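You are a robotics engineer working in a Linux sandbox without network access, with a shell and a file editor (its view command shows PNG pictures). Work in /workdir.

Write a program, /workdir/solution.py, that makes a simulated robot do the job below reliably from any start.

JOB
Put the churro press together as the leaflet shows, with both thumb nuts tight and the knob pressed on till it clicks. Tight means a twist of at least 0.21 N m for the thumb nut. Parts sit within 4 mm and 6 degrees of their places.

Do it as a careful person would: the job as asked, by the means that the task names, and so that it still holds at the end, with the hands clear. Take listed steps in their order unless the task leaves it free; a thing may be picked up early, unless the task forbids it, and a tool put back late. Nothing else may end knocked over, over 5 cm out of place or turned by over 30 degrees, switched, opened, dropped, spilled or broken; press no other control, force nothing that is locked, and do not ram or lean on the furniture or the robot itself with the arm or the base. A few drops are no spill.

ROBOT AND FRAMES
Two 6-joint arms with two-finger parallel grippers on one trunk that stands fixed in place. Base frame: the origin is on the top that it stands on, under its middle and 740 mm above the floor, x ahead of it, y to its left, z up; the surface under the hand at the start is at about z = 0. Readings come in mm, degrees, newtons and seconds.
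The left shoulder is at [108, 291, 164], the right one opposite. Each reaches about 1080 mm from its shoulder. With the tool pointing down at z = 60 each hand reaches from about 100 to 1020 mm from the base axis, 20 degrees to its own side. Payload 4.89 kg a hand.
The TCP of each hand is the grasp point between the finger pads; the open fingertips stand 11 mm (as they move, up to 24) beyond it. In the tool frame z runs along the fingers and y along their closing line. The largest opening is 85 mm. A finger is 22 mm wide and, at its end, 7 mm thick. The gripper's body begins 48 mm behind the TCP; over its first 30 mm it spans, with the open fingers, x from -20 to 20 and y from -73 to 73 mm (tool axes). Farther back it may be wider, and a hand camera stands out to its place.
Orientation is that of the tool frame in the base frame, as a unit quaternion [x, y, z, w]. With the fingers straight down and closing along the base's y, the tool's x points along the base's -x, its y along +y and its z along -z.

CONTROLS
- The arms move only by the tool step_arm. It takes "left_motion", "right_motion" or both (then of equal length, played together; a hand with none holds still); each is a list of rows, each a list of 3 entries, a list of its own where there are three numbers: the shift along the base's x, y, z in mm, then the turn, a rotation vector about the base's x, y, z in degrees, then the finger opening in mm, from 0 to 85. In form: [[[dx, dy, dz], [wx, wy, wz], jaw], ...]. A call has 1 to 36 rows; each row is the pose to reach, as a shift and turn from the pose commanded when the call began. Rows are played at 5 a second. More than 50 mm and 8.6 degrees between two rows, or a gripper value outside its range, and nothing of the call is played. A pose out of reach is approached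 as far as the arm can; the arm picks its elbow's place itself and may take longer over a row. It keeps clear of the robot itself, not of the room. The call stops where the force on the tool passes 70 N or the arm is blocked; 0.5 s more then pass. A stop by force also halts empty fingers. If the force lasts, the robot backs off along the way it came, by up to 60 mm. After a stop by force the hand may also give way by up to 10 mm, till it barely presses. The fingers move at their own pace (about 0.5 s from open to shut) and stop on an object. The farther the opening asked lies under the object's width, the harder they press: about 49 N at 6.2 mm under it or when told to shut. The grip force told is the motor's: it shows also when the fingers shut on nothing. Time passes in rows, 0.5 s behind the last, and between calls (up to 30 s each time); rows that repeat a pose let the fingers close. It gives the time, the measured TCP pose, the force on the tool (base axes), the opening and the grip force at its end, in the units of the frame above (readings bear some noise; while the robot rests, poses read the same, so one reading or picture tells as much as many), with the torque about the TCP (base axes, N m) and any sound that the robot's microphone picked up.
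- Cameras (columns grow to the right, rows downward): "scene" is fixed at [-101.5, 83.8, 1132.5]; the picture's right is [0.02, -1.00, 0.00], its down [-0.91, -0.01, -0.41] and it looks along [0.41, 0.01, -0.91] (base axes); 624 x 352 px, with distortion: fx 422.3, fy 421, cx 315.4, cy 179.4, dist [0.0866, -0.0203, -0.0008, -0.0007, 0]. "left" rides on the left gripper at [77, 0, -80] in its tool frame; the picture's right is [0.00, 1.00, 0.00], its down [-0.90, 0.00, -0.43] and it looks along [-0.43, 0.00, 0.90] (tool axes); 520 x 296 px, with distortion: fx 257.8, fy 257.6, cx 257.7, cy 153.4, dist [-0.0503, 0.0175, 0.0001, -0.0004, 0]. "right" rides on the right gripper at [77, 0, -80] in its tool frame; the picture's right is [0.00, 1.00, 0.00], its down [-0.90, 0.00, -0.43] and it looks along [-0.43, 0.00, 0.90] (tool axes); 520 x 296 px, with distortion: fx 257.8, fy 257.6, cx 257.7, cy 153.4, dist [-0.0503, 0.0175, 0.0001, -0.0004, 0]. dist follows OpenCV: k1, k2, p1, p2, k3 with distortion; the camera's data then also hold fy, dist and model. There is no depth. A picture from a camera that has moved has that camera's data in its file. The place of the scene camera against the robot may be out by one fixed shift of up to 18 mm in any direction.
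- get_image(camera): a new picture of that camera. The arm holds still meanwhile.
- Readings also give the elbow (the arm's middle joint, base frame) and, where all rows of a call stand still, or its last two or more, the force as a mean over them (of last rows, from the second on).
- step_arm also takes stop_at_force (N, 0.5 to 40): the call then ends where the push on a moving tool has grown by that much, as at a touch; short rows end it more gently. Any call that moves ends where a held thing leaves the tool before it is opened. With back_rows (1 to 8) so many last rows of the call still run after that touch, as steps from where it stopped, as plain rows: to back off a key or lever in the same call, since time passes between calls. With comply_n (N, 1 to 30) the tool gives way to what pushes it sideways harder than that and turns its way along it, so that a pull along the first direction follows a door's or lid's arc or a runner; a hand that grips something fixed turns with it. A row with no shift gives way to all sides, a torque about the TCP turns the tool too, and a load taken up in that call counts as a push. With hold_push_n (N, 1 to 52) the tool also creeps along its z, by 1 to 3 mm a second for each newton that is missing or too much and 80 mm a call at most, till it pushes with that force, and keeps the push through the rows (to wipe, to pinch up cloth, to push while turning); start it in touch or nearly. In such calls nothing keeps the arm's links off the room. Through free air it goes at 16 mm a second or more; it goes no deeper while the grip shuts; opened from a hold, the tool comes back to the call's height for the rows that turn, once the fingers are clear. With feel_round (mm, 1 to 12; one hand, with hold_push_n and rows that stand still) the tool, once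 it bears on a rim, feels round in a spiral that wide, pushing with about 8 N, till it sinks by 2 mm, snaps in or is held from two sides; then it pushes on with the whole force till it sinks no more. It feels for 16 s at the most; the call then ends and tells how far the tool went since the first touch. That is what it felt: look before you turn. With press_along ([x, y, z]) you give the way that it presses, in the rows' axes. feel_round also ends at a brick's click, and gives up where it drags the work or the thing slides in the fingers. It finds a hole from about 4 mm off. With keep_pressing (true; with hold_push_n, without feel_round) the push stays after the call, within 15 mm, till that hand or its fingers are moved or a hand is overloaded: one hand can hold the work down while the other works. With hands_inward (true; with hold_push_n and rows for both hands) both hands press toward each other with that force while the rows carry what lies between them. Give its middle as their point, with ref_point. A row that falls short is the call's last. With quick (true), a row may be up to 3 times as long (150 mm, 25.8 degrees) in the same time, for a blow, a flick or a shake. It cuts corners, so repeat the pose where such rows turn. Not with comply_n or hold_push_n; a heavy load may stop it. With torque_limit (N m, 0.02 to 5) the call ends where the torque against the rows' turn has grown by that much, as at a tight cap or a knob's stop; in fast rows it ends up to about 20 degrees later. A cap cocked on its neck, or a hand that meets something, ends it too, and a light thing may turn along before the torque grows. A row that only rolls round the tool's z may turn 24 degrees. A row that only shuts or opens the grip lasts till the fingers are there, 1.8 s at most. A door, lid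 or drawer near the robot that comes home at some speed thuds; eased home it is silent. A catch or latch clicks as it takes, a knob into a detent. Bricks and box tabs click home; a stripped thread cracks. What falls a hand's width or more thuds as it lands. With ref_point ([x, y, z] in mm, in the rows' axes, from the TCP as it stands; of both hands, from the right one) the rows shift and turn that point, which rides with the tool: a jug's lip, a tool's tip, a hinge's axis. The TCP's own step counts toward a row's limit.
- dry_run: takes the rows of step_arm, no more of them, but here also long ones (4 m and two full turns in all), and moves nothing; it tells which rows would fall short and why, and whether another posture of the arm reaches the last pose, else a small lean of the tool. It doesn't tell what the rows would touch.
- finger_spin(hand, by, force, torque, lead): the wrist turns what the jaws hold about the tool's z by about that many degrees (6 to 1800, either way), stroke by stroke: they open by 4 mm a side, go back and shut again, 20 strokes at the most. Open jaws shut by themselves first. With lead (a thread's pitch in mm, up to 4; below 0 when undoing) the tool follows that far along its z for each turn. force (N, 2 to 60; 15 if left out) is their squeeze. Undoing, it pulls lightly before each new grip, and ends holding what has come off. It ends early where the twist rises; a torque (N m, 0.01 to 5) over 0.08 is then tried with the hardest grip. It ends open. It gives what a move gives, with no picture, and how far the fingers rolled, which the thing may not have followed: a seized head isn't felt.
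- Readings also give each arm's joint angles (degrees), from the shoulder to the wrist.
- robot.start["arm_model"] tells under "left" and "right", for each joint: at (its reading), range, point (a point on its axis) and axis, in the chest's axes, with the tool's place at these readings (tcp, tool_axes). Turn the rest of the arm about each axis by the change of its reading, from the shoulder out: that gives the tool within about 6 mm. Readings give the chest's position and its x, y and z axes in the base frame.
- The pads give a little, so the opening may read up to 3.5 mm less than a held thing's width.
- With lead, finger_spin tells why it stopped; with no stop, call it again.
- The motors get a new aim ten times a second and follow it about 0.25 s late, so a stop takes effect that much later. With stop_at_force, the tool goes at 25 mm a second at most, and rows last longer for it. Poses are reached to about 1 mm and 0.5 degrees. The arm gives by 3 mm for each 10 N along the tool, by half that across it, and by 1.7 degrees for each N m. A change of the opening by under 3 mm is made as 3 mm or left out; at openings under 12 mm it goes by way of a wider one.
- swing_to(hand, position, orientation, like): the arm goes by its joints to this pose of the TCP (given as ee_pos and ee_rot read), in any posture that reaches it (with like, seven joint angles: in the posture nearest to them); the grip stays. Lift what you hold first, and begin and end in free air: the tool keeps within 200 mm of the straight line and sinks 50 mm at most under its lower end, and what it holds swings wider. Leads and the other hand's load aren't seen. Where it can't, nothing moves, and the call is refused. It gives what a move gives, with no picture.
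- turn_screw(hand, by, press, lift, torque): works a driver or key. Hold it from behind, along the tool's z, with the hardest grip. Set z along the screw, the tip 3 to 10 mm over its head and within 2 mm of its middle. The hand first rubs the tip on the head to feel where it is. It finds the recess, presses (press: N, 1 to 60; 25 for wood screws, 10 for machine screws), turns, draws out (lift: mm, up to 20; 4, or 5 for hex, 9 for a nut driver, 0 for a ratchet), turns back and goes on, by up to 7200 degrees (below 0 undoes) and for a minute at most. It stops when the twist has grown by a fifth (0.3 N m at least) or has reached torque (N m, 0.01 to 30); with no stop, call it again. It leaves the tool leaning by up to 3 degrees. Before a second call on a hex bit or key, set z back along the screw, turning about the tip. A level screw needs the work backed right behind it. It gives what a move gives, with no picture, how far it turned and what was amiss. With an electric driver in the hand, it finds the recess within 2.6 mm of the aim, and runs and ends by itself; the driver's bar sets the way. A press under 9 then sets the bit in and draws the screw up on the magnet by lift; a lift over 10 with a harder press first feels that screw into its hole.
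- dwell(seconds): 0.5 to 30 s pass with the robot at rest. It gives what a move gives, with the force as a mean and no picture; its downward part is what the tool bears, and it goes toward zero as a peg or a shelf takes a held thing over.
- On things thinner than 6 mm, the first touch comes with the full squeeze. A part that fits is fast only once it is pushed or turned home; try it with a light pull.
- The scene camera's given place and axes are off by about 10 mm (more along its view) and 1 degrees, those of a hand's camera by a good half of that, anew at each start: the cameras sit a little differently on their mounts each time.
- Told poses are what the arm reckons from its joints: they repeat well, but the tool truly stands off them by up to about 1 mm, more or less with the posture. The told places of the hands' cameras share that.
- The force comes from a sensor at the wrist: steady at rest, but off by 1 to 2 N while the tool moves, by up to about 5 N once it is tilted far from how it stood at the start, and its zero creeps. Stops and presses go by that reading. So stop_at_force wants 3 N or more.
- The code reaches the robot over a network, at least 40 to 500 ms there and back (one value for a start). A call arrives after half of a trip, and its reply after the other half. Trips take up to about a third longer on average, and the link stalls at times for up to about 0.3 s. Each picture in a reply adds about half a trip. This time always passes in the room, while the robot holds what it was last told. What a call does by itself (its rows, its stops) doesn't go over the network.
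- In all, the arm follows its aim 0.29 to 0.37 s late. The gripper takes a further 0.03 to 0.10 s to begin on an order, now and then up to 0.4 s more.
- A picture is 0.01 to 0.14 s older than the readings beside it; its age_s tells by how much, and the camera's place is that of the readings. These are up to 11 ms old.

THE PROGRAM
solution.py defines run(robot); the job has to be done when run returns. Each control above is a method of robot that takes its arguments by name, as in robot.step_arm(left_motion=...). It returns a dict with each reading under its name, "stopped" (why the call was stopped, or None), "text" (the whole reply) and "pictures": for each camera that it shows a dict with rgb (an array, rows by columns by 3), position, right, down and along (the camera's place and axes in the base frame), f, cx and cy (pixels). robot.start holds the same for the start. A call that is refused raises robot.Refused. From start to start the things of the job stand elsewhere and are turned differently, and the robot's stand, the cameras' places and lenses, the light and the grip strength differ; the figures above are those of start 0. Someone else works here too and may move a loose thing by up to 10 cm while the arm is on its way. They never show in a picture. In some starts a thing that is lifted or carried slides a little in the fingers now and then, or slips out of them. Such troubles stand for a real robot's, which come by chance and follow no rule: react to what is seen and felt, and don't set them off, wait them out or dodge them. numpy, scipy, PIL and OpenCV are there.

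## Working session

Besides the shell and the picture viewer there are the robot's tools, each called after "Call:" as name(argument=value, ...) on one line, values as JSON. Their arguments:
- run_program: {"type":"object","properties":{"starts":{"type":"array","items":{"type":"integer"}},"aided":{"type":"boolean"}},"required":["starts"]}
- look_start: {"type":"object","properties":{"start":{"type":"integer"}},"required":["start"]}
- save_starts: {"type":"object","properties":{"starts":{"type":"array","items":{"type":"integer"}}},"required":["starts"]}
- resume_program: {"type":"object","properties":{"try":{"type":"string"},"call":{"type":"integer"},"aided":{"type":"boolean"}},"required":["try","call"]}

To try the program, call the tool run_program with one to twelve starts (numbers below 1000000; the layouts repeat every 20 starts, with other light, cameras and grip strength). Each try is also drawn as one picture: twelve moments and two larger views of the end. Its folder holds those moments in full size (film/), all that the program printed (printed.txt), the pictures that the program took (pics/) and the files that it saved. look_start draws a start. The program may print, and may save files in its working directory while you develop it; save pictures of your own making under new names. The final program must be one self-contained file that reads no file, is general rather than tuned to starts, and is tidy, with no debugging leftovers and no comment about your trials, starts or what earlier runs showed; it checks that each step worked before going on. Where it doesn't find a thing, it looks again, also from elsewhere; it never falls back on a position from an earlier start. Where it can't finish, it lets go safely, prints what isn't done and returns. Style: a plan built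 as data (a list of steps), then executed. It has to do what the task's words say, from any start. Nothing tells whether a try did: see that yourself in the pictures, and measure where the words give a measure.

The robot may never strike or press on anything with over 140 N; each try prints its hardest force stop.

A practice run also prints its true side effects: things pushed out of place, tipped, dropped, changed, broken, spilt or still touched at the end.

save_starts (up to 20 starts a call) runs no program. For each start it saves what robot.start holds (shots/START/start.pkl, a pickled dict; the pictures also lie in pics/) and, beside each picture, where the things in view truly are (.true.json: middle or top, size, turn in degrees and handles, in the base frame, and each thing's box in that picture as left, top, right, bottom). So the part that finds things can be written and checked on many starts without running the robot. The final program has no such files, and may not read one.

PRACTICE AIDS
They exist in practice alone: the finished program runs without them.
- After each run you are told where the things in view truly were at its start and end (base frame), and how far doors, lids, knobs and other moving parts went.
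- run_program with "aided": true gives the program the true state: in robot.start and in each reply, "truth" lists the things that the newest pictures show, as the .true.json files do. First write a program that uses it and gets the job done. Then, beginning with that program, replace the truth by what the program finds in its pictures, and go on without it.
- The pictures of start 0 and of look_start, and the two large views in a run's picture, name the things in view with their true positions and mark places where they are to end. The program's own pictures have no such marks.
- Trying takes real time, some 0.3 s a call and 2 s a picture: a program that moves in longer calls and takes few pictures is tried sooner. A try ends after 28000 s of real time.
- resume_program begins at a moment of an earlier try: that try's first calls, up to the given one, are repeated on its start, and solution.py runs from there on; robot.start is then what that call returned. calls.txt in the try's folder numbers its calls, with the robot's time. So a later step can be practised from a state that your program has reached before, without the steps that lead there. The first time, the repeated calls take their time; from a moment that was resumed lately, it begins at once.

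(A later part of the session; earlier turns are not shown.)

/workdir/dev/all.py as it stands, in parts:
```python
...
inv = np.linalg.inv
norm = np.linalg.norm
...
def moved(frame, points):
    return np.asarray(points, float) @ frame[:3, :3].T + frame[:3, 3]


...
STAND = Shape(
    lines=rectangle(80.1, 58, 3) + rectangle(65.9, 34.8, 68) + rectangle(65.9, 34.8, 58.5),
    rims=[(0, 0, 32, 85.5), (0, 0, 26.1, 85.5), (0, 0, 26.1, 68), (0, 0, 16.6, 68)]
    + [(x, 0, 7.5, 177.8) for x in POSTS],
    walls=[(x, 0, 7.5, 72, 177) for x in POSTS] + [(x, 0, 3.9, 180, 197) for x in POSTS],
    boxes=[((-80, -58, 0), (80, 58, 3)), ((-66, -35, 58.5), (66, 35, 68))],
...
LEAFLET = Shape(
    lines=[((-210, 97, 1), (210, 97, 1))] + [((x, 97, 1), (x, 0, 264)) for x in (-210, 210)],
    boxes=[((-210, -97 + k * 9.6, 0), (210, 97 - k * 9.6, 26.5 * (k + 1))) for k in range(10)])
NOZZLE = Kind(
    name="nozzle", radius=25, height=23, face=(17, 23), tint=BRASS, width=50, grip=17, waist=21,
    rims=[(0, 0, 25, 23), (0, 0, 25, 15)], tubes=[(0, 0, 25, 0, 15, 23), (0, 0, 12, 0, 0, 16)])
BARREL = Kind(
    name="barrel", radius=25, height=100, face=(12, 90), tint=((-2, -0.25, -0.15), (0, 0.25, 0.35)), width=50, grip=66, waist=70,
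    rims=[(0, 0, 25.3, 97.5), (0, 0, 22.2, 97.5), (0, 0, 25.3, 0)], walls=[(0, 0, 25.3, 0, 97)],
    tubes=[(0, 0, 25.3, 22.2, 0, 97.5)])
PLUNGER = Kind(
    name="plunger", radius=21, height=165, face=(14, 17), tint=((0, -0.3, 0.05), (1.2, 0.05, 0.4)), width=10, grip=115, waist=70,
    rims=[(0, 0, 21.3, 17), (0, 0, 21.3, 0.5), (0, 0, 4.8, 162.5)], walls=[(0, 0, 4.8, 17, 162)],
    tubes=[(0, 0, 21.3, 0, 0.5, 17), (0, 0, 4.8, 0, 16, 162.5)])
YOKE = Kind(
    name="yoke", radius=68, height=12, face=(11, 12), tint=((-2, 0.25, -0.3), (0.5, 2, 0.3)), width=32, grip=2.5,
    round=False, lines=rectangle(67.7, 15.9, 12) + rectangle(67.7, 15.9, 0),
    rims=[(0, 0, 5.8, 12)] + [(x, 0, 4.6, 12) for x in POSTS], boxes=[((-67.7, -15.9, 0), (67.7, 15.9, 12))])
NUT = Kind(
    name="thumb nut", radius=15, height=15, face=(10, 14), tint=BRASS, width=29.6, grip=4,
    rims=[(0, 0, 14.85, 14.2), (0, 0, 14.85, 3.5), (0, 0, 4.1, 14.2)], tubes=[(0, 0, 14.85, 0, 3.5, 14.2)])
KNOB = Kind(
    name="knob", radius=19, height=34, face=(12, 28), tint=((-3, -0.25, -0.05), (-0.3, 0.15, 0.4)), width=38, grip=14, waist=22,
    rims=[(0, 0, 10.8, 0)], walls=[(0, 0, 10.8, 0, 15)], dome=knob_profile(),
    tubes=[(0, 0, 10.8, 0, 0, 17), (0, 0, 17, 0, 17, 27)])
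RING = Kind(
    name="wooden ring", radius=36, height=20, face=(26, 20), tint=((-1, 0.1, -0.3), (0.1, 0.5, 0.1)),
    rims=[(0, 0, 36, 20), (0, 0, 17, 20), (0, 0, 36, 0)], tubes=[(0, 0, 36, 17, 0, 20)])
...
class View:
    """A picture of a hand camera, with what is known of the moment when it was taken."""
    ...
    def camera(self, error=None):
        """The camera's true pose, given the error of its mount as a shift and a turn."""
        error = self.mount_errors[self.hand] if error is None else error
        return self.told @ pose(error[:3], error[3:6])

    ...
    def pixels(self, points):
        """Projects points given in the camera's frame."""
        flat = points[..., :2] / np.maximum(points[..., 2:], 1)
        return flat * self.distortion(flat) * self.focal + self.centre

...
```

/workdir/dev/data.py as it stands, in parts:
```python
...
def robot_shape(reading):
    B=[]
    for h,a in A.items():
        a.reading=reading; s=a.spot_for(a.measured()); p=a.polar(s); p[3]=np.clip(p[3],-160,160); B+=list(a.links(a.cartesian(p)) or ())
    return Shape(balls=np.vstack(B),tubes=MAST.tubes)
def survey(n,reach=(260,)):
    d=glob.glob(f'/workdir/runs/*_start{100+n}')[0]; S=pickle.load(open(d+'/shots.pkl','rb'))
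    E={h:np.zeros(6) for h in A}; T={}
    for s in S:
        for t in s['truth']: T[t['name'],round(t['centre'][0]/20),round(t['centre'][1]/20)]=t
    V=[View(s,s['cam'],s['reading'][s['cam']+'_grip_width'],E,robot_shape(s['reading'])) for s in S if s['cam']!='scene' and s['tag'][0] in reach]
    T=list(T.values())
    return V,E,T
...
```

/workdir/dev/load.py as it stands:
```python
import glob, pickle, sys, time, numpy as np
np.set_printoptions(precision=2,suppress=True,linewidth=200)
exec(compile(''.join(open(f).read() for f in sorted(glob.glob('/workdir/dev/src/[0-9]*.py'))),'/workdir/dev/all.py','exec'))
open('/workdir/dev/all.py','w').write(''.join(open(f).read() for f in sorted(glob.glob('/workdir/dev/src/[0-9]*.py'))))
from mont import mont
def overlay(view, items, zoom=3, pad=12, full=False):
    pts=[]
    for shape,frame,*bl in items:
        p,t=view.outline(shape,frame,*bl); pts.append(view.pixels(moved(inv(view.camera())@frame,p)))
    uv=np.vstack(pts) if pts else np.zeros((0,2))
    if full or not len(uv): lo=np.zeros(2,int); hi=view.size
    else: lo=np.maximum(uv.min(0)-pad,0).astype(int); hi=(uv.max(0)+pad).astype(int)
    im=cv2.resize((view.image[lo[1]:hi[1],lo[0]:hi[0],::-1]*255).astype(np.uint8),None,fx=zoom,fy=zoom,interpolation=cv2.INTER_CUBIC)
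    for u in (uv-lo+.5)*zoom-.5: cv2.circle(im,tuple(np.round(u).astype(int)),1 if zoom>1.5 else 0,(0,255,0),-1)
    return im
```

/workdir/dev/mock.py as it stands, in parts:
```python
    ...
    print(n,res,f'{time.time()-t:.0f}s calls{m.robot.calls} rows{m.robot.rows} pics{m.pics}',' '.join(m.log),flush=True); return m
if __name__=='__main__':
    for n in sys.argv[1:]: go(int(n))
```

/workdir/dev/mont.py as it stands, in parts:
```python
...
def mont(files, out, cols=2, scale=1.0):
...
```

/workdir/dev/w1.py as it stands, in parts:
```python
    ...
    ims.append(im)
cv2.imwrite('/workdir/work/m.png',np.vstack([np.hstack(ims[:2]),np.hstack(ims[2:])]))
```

Call:
run_program(starts=[2,4,8,9,10,12,14,15,18,19], aided=true)

```text
start 2: the program ran to its end; ended at 388 s after 204 calls; force stops 0; side effects: churro die was dropped, not set down; churro nut was dropped, not set down; churro nut was dropped, not set down; churro yoke was dropped, not set down; picture: runs/025_start2/film.png
truly, at the start (base frame, mm): star nozzle middle [415.0, 188.0, 12.0], turned -24.0 degrees; press barrel middle [357.0, -154.0, 50.0], turned 103.0 degrees; plunger middle [458.0, 287.0, 83.0], turned -166.0 degrees; yoke bar middle [493.0, -193.0, 6.0], turned 22.0 degrees; thumb nut middle [221.0, -136.0, 8.0], turned -76.0 degrees; thumb nut middle [230.0, -215.0, 8.0], turned 111.0 degrees; plunger knob middle [354.0, -445.0, 17.0], turned -144.0 degrees; leaflet middle [630.0, 90.0, 133.0], turned -86.0 degrees; wooden ring middle [280.0, 170.0, 10.0], turned -90.0 degrees
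truly, at the end (base frame, mm): 
setback plunger the left hand touched something on its way down
drop plunger  from [360.  279.6 139.2] -> [361. 280.  83.] 0
drop barrel  from [ 335.5 -198.7  211.2] -> [ 280. -153.   26.] 90
unseen yoke
unseen thumb nut
unseen knob
unseen nozzle
unseen thumb nut
 done 0

start 4: the program ran to its end; ended at 469 s after 237 calls; force stops 0; side effects: churro nut was dropped, not set down; churro nut was dropped, not set down; picture: runs/025_start4/film.png
truly, at the start (base frame, mm): star nozzle middle [243.0, 123.0, 12.0], turned -93.0 degrees; press barrel middle [426.0, 467.0, 50.0], turned 60.0 degrees; plunger middle [515.0, 181.0, 83.0], turned -139.0 degrees; yoke bar middle [187.0, -311.0, 6.0], turned -161.0 degrees; thumb nut middle [254.0, -105.0, 8.0], turned -11.0 degrees; thumb nut middle [459.0, -112.0, 8.0], turned -125.0 degrees; plunger knob middle [390.0, -200.0, 17.0], turned -119.0 degrees; wooden ring middle [280.0, 220.0, 10.0], turned -90.0 degrees; leaflet middle [664.0, 0.0, 133.0], turned -92.0 degrees
truly, at the end (base frame, mm): star nozzle middle [243.0, 123.0, 12.0], turned -93.0 degrees; press barrel middle [361.0, 290.0, 50.0], turned 35.0 degrees; plunger middle [480.0, 210.0, 83.0], turned -133.0 degrees; yoke bar middle [192.0, -316.0, 6.0], turned -178.0 degrees; thumb nut middle [239.0, -110.0, 8.0], turned -19.0 degrees; thumb nut middle [479.0, -110.0, 8.0], turned -99.0 degrees; plunger knob middle [370.0, -319.0, 17.0], turned -23.0 degrees; wooden ring middle [280.0, 220.0, 10.0], turned -90.0 degrees
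drop plunger  from [506.2 245.8 232.4] -> [480. 210.  83.] 0
drop barrel  from [341.3 313.7 145.3] -> [361. 290.  50.] 0
setback yoke the left arm has no clear way
drop yoke  from [ 186.9 -310.8   71.4] -> [ 192. -316.    6.] 0
drop thumb nut  from [ 268.6 -101.6  132.9] -> [ 239. -110.    8.] 0
setback nozzle the nozzle is not where it was
drop nozzle tumble from [237.7 115.  234.9] -> [243. 123.  12.] 0
drop thumb nut  from [ 499.3 -117.1  173.1] -> [ 479. -110.    8.] 0
drop knob tumble from [ 444.1 -168.   222.3] -> [ 370. -319.   17.] 180
 done 0

start 8: the program ran to its end; ended at 464 s after 249 calls; force stops 0; side effects: churro nut was dropped, not set down; churro yoke was dropped, not set down; churro nut was dropped, not set down; churro die was dropped, not set down; picture: runs/025_start8/film.png
truly, at the start (base frame, mm): star nozzle middle [328.0, 264.0, 12.0], turned -127.0 degrees; press barrel middle [104.0, 47.0, 50.0], turned 149.0 degrees; plunger middle [408.0, 168.0, 83.0], turned 90.0 degrees; yoke bar middle [208.0, -193.0, 6.0], turned -89.0 degrees; thumb nut middle [337.0, -240.0, 8.0], turned 82.0 degrees; thumb nut middle [95.0, -97.0, 8.0], turned -113.0 degrees; plunger knob middle [288.0, -127.0, 17.0], turned 57.0 degrees; leaflet middle [550.0, 123.0, 133.0], turned -90.0 degrees
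truly, at the end (base frame, mm): star nozzle middle [340.0, 290.0, 12.0], turned -134.0 degrees; press barrel middle [380.0, -70.0, 50.0], turned 120.0 degrees; plunger middle [380.0, 170.0, 83.0], turned 86.0 degrees; yoke bar middle [467.0, -274.0, 6.0], turned -175.0 degrees; thumb nut middle [342.0, -272.0, 8.0], turned 83.0 degrees; thumb nut middle [584.0, -291.0, 8.0], turned -79.0 degrees; plunger knob middle [279.0, -160.0, 17.0], turned 100.0 degrees; wooden ring middle [180.0, 220.0, 10.0], turned -90.0 degrees; leaflet middle [550.0, 123.0, 133.0], turned -90.0 degrees
drop plunger  from [379.3 178.4 175. ] -> [380. 170.  83.] 0
drop barrel  from [343.5 -64.8 161.6] -> [380. -70.  50.] 0
drop thumb nut tumble from [ 434.5 -204.6  204.1] -> [ 584. -291.    8.] 180
drop knob tumble from [ 351.6 -193.5  248.8] -> [ 279. -160.   17.] 180
drop thumb nut  from [ 345.4 -303.5  258.2] -> [ 342. -272.    8.] 0
drop yoke  from [ 474.  -260.6  247.6] -> [ 467. -274.    6.] 180
drop nozzle  from [318.1 298.9 247.4] -> [340. 290.  12.] 0
 done 0

start 9: the program ran to its end; ended at 467 s after 209 calls; force stops 0; side effects: churro nut was dropped, not set down; churro barrel was dropped, not set down; churro nut was dropped, not set down; picture: runs/025_start9/film.png
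truly, at the start (base frame, mm): star nozzle middle [429.0, 129.0, 12.0], turned -154.0 degrees; press barrel middle [183.0, 75.0, 50.0], turned 63.0 degrees; plunger middle [185.0, 190.0, 83.0], turned -93.0 degrees; yoke bar middle [416.0, -86.0, 6.0], turned -97.0 degrees; thumb nut middle [307.0, -221.0, 8.0], turned 129.0 degrees; thumb nut middle [322.0, -30.0, 8.0], turned -14.0 degrees; plunger knob middle [235.0, -42.0, 17.0], turned 171.0 degrees; leaflet middle [589.0, 44.0, 133.0], turned -87.0 degrees
truly, at the end (base frame, mm): star nozzle middle [429.0, 129.0, 12.0], turned -154.0 degrees; press barrel middle [200.0, 200.0, 25.0], turned 56.0 degrees; plunger middle [286.0, 264.0, 14.0], turned -34.0 degrees; yoke bar middle [416.0, -86.0, 6.0], turned -97.0 degrees; thumb nut middle [371.0, -207.0, 8.0], turned 97.0 degrees; plunger knob middle [184.0, -6.0, 16.0], turned -58.0 degrees; leaflet middle [589.0, 44.0, 133.0], turned -87.0 degrees; wooden ring middle [230.0, 270.0, 10.0], turned -90.0 degrees
drop plunger tumble from [330.8 317.1 151.2] -> [284. 261.  14.] 96
drop barrel  from [155.7  49.8 250.5] -> [200. 200.  25.] 90
setback thumb nut the right arm fell short
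drop thumb nut tumble from [ 321.5 -215.7  271.2] -> [ 371. -207.    8.] 0
setback thumb nut the right arm fell short
drop thumb nut tumble from [319.3 -91.9 192.1] -> [366. -70.   8.] 0
no plan yoke
setback nozzle the nozzle is not where it was
drop nozzle tumble from [427.9 119.5 235. ] -> [429. 129.  12.] 0
drop knob tumble from [212.4 -55.6 229. ] -> [184.  -6.  16.] 65
 done 0

start 10: the program ran to its end; ended at 510 s after 234 calls; force stops 0; side effects: churro die was dropped, not set down; churro plunger was dropped, not set down; churro nut was dropped, not set down; picture: runs/025_start10/film.png
truly, at the start (base frame, mm): star nozzle middle [216.0, -234.0, 12.0], turned 79.0 degrees; press barrel middle [202.0, 187.0, 50.0], turned 177.0 degrees; plunger middle [275.0, 316.0, 83.0], turned 176.0 degrees; yoke bar middle [375.0, -264.0, 6.0], turned -21.0 degrees; thumb nut middle [150.0, -130.0, 8.0], turned -97.0 degrees; thumb nut middle [416.0, -156.0, 8.0], turned -140.0 degrees; plunger knob middle [359.0, -427.0, 17.0], turned -115.0 degrees; leaflet middle [668.0, 43.0, 133.0], turned -91.0 degrees
truly, at the end (base frame, mm): 
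drop plunger tumble from [331.8 244.1 246.2] -> [212. 274.  14.] 96
setback barrel the barrel slipped out of the fingers
drop barrel  from [162.1  32.3 132. ] -> [181. 111.  50.] 0
drop thumb nut tumble from [ 179.7 -145.1  230.3] -> [ 162. -183.    8.] 0
drop knob tumble from [ 512.3 -174.6  217.4] -> [ 326. -599.   16.] 65
setback thumb nut the thumb nut is not where it was
drop thumb nut  from [ 416.7 -156.    28.2] -> [ 416. -156.    8.] 0
setback yoke the yoke slipped out of the fingers
drop yoke  from [ 361.7 -289.6  160.5] -> [ 360. -328.    6.] 180
unseen nozzle
 done 0

start 12: the program ran to its end; ended at 564 s after 236 calls; force stops 0; side effects: churro yoke was dropped, not set down; churro die was dropped, not set down; churro nut was dropped, not set down; picture: runs/025_start12/film.png
truly, at the start (base frame, mm): star nozzle middle [391.0, 417.0, 12.0], turned 95.0 degrees; press barrel middle [484.0, 107.0, 50.0], turned -154.0 degrees; plunger middle [423.0, 310.0, 83.0], turned 29.0 degrees; yoke bar middle [219.0, 26.0, 6.0], turned -82.0 degrees; thumb nut middle [449.0, -135.0, 8.0], turned 21.0 degrees; thumb nut middle [263.0, -155.0, 8.0], turned 59.0 degrees; plunger knob middle [387.0, -102.0, 17.0], turned -104.0 degrees; leaflet middle [670.0, 17.0, 133.0], turned -92.0 degrees; wooden ring middle [280.0, 220.0, 10.0], turned -90.0 degrees
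truly, at the end (base frame, mm): star nozzle middle [399.0, 350.0, 15.0], turned 130.0 degrees; press barrel middle [482.0, 172.0, 50.0], turned -138.0 degrees; plunger middle [440.0, 253.0, 83.0], turned 21.0 degrees; yoke bar middle [194.0, 117.0, 6.0], turned -70.0 degrees; thumb nut middle [494.0, -26.0, 8.0], turned 146.0 degrees; thumb nut middle [263.0, -155.0, 8.0], turned 59.0 degrees; plunger knob middle [492.0, -216.0, 17.0], turned -171.0 degrees; wooden ring middle [280.0, 220.0, 10.0], turned -90.0 degrees; leaflet middle [670.0, 17.0, 133.0], turned -92.0 degrees
drop plunger  from [405.8 280.  250.5] -> [440. 253.  83.] 0
drop barrel  from [503.4 167.6 167.4] -> [482. 172.  50.] 0
drop yoke  from [151.6  84.2 190.2] -> [194. 117.   6.] 0
setback thumb nut the thumb nut is not where it was
drop thumb nut tumble from [ 257.6 -145.   235. ] -> [ 263. -155.    8.] 0
drop thumb nut tumble from [ 492.  -100.2  170.7] -> [494. -26.   8.] 180
drop nozzle tumble from [332.9 309.2 243.1] -> [399. 350.  15.] 45
drop knob tumble from [ 390.6 -127.8  240.2] -> [ 492. -216.   17.] 180
 done 0

start 14: the program ran to its end; ended at 457 s after 223 calls; force stops 0; side effects: churro yoke was dropped, not set down; churro plunger was dropped, not set down; churro nut was dropped, not set down; churro barrel was dropped, not set down; picture: runs/025_start14/film.png
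truly, at the start (base frame, mm): star nozzle middle [479.0, 180.0, 12.0], turned 93.0 degrees; press barrel middle [392.0, 230.0, 50.0], turned -15.0 degrees; plunger middle [362.0, 318.0, 83.0], turned 89.0 degrees; yoke bar middle [453.0, -88.0, 6.0], turned 120.0 degrees; thumb nut middle [308.0, -169.0, 8.0], turned -178.0 degrees; thumb nut middle [243.0, 70.0, 8.0], turned -139.0 degrees; plunger knob middle [273.0, -322.0, 17.0], turned 87.0 degrees; leaflet middle [663.0, 170.0, 133.0], turned -86.0 degrees; wooden ring middle [280.0, 270.0, 10.0], turned -90.0 degrees
truly, at the end (base frame, mm): star nozzle middle [478.0, 179.0, 12.0], turned 93.0 degrees; press barrel middle [507.0, 225.0, 26.0], turned 68.0 degrees; plunger middle [160.0, 139.0, 83.0], turned 45.0 degrees; yoke bar middle [538.0, -296.0, 6.0], turned -155.0 degrees; thumb nut middle [380.0, -155.0, 8.0], turned -109.0 degrees; thumb nut middle [243.0, 70.0, 8.0], turned -139.0 degrees; plunger knob middle [523.0, -214.0, 17.0], turned 44.0 degrees; wooden ring middle [280.0, 270.0, 10.0], turned -90.0 degrees
drop plunger  from [186.3 179.9 249.1] -> [160. 139.  83.] 0
drop barrel  from [383.8 256.9 225.2] -> [507. 225.  26.] 90
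setback nozzle the nozzle is not where it was
drop nozzle tumble from [478.4 169.5 235. ] -> [478. 179.  12.] 0
drop yoke  from [ 515.4 -131.4  226.4] -> [ 538. -296.    6.] 0
setback knob the right arm fell short
drop knob tumble from [ 409.6 -218.9  196.6] -> [ 523. -214.   17.] 180
setback thumb nut the right arm fell short
drop thumb nut tumble from [ 329.7 -176.3  283.9] -> [ 380. -155.    8.] 0
setback thumb nut the thumb nut is not where it was
drop thumb nut tumble from [234.8  61.  234.8] -> [243.  70.   8.] 0
 done 0

start 15: the program ran to its end; ended at 506 s after 235 calls; force stops 0; side effects: churro nut was dropped, not set down; churro nut was dropped, not set down; picture: runs/025_start15/film.png
truly, at the start (base frame, mm): star nozzle middle [374.0, -159.0, 12.0], turned -22.0 degrees; press barrel middle [334.0, 351.0, 50.0], turned -87.0 degrees; plunger middle [396.0, 128.0, 83.0], turned 45.0 degrees; yoke bar middle [121.0, 2.0, 6.0], turned -83.0 degrees; thumb nut middle [365.0, -295.0, 8.0], turned -3.0 degrees; thumb nut middle [156.0, -142.0, 8.0], turned 100.0 degrees; plunger knob middle [287.0, -422.0, 17.0], turned -109.0 degrees; leaflet middle [628.0, -47.0, 133.0], turned -88.0 degrees
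truly, at the end (base frame, mm): star nozzle middle [374.0, -159.0, 12.0], turned -23.0 degrees; press barrel middle [258.0, 285.0, 50.0], turned -85.0 degrees; plunger middle [442.0, 201.0, 83.0], turned 93.0 degrees; yoke bar middle [165.0, 44.0, 16.0], turned -33.0 degrees; thumb nut middle [161.0, -120.0, 8.0], turned 112.0 degrees; plunger knob middle [310.0, -167.0, 17.0], turned -40.0 degrees; wooden ring middle [280.0, 170.0, 10.0], turned -90.0 degrees; leaflet middle [628.0, -47.0, 133.0], turned -88.0 degrees
drop plunger  from [404.2 178.3 146.1] -> [442. 201.  83.] 0
setback barrel the barrel is not where it was
drop barrel  from [333.7 350.5 131.2] -> [258. 285.  50.] 0
drop knob  from [ 249.5 -211.   213. ] -> [ 310. -167.   17.] 180
drop yoke  from [134.3  71.  128. ] -> [165.  44.  16.] 90
setback nozzle the nozzle is not where it was
drop nozzle tumble from [ 364.7 -159.9  234.8] -> [ 374. -159.   12.] 0
drop thumb nut tumble from [ 358.4 -236.2  258.5] -> [ 331. -326.    8.] 0
drop thumb nut  from [ 151.5 -117.5  200.6] -> [ 161. -120.    8.] 0
 done 0

start 18: the program ran to its end; ended at 474 s after 222 calls; force stops 0; side effects: churro plunger was dropped, not set down; churro die was dropped, not set down; picture: runs/025_start18/film.png
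truly, at the start (base frame, mm): star nozzle middle [399.0, 154.0, 12.0], turned -117.0 degrees; press barrel middle [196.0, 106.0, 50.0], turned -24.0 degrees; plunger middle [329.0, 281.0, 83.0], turned -66.0 degrees; yoke bar middle [193.0, -308.0, 6.0], turned 6.0 degrees; plunger knob middle [229.0, -189.0, 17.0], turned 35.0 degrees; leaflet middle [580.0, -60.0, 133.0], turned -98.0 degrees
truly, at the end (base frame, mm): star nozzle middle [518.0, 219.0, 24.0], turned 7.0 degrees; press barrel middle [165.0, 29.0, 26.0], turned 14.0 degrees; plunger middle [252.0, 291.0, 14.0], turned -90.0 degrees; yoke bar middle [193.0, -308.0, 6.0], turned 6.0 degrees; thumb nut middle [316.0, -212.0, 8.0], turned 24.0 degrees; thumb nut middle [105.0, -125.0, 8.0], turned -119.0 degrees; plunger knob middle [370.0, -252.0, 16.0], turned -80.0 degrees; leaflet middle [580.0, -60.0, 133.0], turned -98.0 degrees; wooden ring middle [230.0, 220.0, 10.0], turned -90.0 degrees
drop plunger tumble from [402.1 331.7 215.1] -> [252. 291.  14.] 96
drop barrel  from [186.2  59.9 127.9] -> [165.  29.  26.] 90
drop nozzle tumble from [381.7 271.7 174.6] -> [518. 219.  24.] 90
setback knob the right arm fell short
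drop knob tumble from [ 238.9 -142.2  296. ] -> [ 370. -252.   16.] 65
setback thumb nut the right arm has no clear way
drop thumb nut tumble from [ 112.1 -127.5   71. ] -> [ 105. -125.    8.] 0
no plan yoke
setback thumb nut the thumb nut slipped out of the fingers
drop thumb nut tumble from [ 289.2 -216.6   76. ] -> [ 316. -212.    8.] 180
 done 0

start 19: the program ran to its end; ended at 406 s after 204 calls; force stops 0; side effects: churro barrel was dropped, not set down; churro nut was dropped, not set down; picture: runs/025_start19/film.png
truly, at the start (base frame, mm): star nozzle middle [374.0, 115.0, 12.0], turned 51.0 degrees; press barrel middle [87.0, 115.0, 50.0], turned 2.0 degrees; plunger middle [303.0, 339.0, 83.0], turned -150.0 degrees; yoke bar middle [388.0, -35.0, 6.0], turned 75.0 degrees; thumb nut middle [320.0, -214.0, 8.0], turned -111.0 degrees; thumb nut middle [173.0, -167.0, 8.0], turned 88.0 degrees; plunger knob middle [163.0, -242.0, 17.0], turned -55.0 degrees; leaflet middle [549.0, -40.0, 133.0], turned -90.0 degrees
truly, at the end (base frame, mm): star nozzle middle [464.0, 266.0, 15.0], turned -69.0 degrees; press barrel middle [280.0, 216.0, 26.0], turned 139.0 degrees; plunger middle [214.0, 349.0, 14.0], turned -111.0 degrees; yoke bar middle [388.0, -35.0, 6.0], turned 75.0 degrees; thumb nut middle [339.0, -200.0, 8.0], turned -118.0 degrees; thumb nut middle [174.0, -167.0, 8.0], turned 86.0 degrees; leaflet middle [549.0, -40.0, 133.0], turned -90.0 degrees; wooden ring middle [180.0, 170.0, 10.0], turned -90.0 degrees
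drop plunger  from [376.1 236.3 241.1] -> [214. 349.  14.] 96
drop barrel tumble from [284.8 212.  236. ] -> [280. 216.  26.] 90
drop knob  from [ 390.8 -243.2  231.6] -> [ 203. -397.   17.] 180
no plan yoke
setback nozzle the left arm fell short
drop nozzle tumble from [390.2 280.4 133.5] -> [464. 266.  15.] 45
drop thumb nut  from [ 301.1 -238.   205.9] -> [ 339. -200.    8.] 0
setback thumb nut the right arm has no clear way
drop thumb nut tumble from [ 185.5 -166.8   71.1] -> [ 174. -167.    8.] 0
 done 0
```

```bash
cd /workdir/dev; export OMP_NUM_THREADS=1; cat > drops.py <<'EOF'
from data import *
KINDS={k.name:k for k in (NOZZLE,BARREL,PLUNGER,YOKE,NUT,KNOB,RING)}; KINDS.update(stand=STAND,leaflet=LEAFLET)
def all_drops(pat='025_start*'):
    for d in sorted(glob.glob('/workdir/runs/'+pat)):
        S=pickle.load(open(d+'/shots.pkl','rb'))
        for s in S:
            for D in s.get('drops',()):
                D=dict(D); D['run']=d[-11:]; D['kind']=KINDS[D['name']]; D['solids']=[(KINDS[k],f) for k,f in D['solids']]
                for key in ('far','near'):
                    D[key]=[View(x,x['cam'],x['reading'][x['cam']+'_grip_width'],D['errors'],robot_shape(x['reading'])) for x in S[slice(*D[key])]]
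                T=[t for t in S[D and S.index(s) if False else next(i for i,x in enumerate(S) if x is s)]['truth'] or () if t['name']==D['truth']['name']]
                if T: D['truth']=min(T,key=lambda t:norm(np.subtract(t['centre'],D['truth']['centre'])))
                yield D
def crop(v,c,r,size=150):
    loc=moved(inv(v.camera()),[c])[0]; p=v.pixels(loc); h=r*v.focal[0]/loc[2]
    M=np.array([[2*h/size,0,p[0]-h],[0,2*h/size,p[1]-h]])
    return cv2.warpAffine((v.image[...,::-1]*255).astype(np.uint8),M,(size,size),flags=cv2.INTER_CUBIC|cv2.WARP_INVERSE_MAP)
if __name__=='__main__':
    ims=[]
    for D in all_drops():
        t=D['truth']
        if t['tilt']>3 and D['near'] or D['name'] in('thumb nut',) and len(ims)%9==0:
            for v in (D['near']*3)[:3]:
                im=crop(v,t['centre'],max(D['kind'].radius,D['kind'].height/2)*1.4); cv2.putText(im,f"{D['run'][-2:]} {t['tilt']}",(2,12),0,.45,(255,255,255),1); ims.append(im)
    mont(ims,'/workdir/work/m.png',9); print(len(ims))
EOF
python drops.py; cd ../runs; grep -h -B1 'setback.*fell short' 025_start*/log.txt | grep '#' | cut -c1-330; tail -5 025_start2/log.txt | cut -c1-200; grep -c . 025_start2/printed.txt
```

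```text
90
  #153 319.9 r n11 {'stop_at_force': 6.0} [409.6, -218.9, 196.6] F [1.7, -0.5, -2.8] T [0.08, -0.11, 0.07] w 37.6 24.5  {'right hand out of reach, approached as far as the arm can': "row 6 (row 6: the arm would meet the robot's body; short by 7.0 mm and 0.0 degrees)"}
  #186 385.7 r n27 {'stop_at_force': 6.0} [329.7, -176.3, 283.9] F [1.3, -0.9, -3.3] T [0.16, -0.2, 0.13] w 30.0 22.3  {'right hand out of reach, approached as far as the arm can': "row 3 (row 3: the arm would meet the robot's body; short by 7.0 mm and 0.0 degrees)"}
  #136 280.6 r n23 {'stop_at_force': 6.0} [238.9, -142.2, 296.0] F [-1.0, 2.4, 1.6] T [-0.25, 0.13, -0.33] w 37.8 34.6  {'right hand out of reach, approached as far as the arm can': "row 3 (row 3: the arm would meet the robot's body; short by 4.0 mm and 0.0 degrees)"}
  #123 258.8 l n6 {'stop_at_force': 6.0} [390.2, 280.4, 133.5] F [-0.8, -1.1, -1.0] T [0.11, -0.02, 0.17] w 49.9 28.7  {'left hand out of reach, approached as far as the arm can': "row 5 (row 5: the arm would meet the robot's body; short by 7.0 mm and 0.0 degrees)"}
  #103 233.4 r n34 {'stop_at_force': 6.0} [321.5, -215.7, 271.2] F [-1.1, -0.1, -0.2] T [-0.03, 0.01, 0.02] w 29.6 50.9  {'right hand out of reach, approached as far as the arm can': "row 5 (row 5: the arm would meet the robot's body; short by 4.0 mm and 0.0 degrees)"}
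  #136 304.5 r n22 {'stop_at_force': 6.0} [319.3, -91.9, 192.1] F [-0.5, -0.6, -0.4] T [0.02, 0.0, 0.06] w 29.9 44.1  {'right hand out of reach, approached as far as the arm can': "row 9 (row 9: the arm would meet the robot's body; short by 4.0 mm and 0.0 degrees)"}
  #201 382.7 r n11  [255.6, -190.0, 301.3] F [0.1, -0.4, -0.8] T [0.06, 0.02, -0.02] w 85.3 0.1  
  #202 pic 62 right
  #203 387.5 r n19  [254.5, -384.0, 300.9] F [-0.1, 0.2, -0.1] T [-0.04, 0.02, 0.01] w 85.3 0.1  
  #204 pic 63 right
unseen thumb nut
9
```

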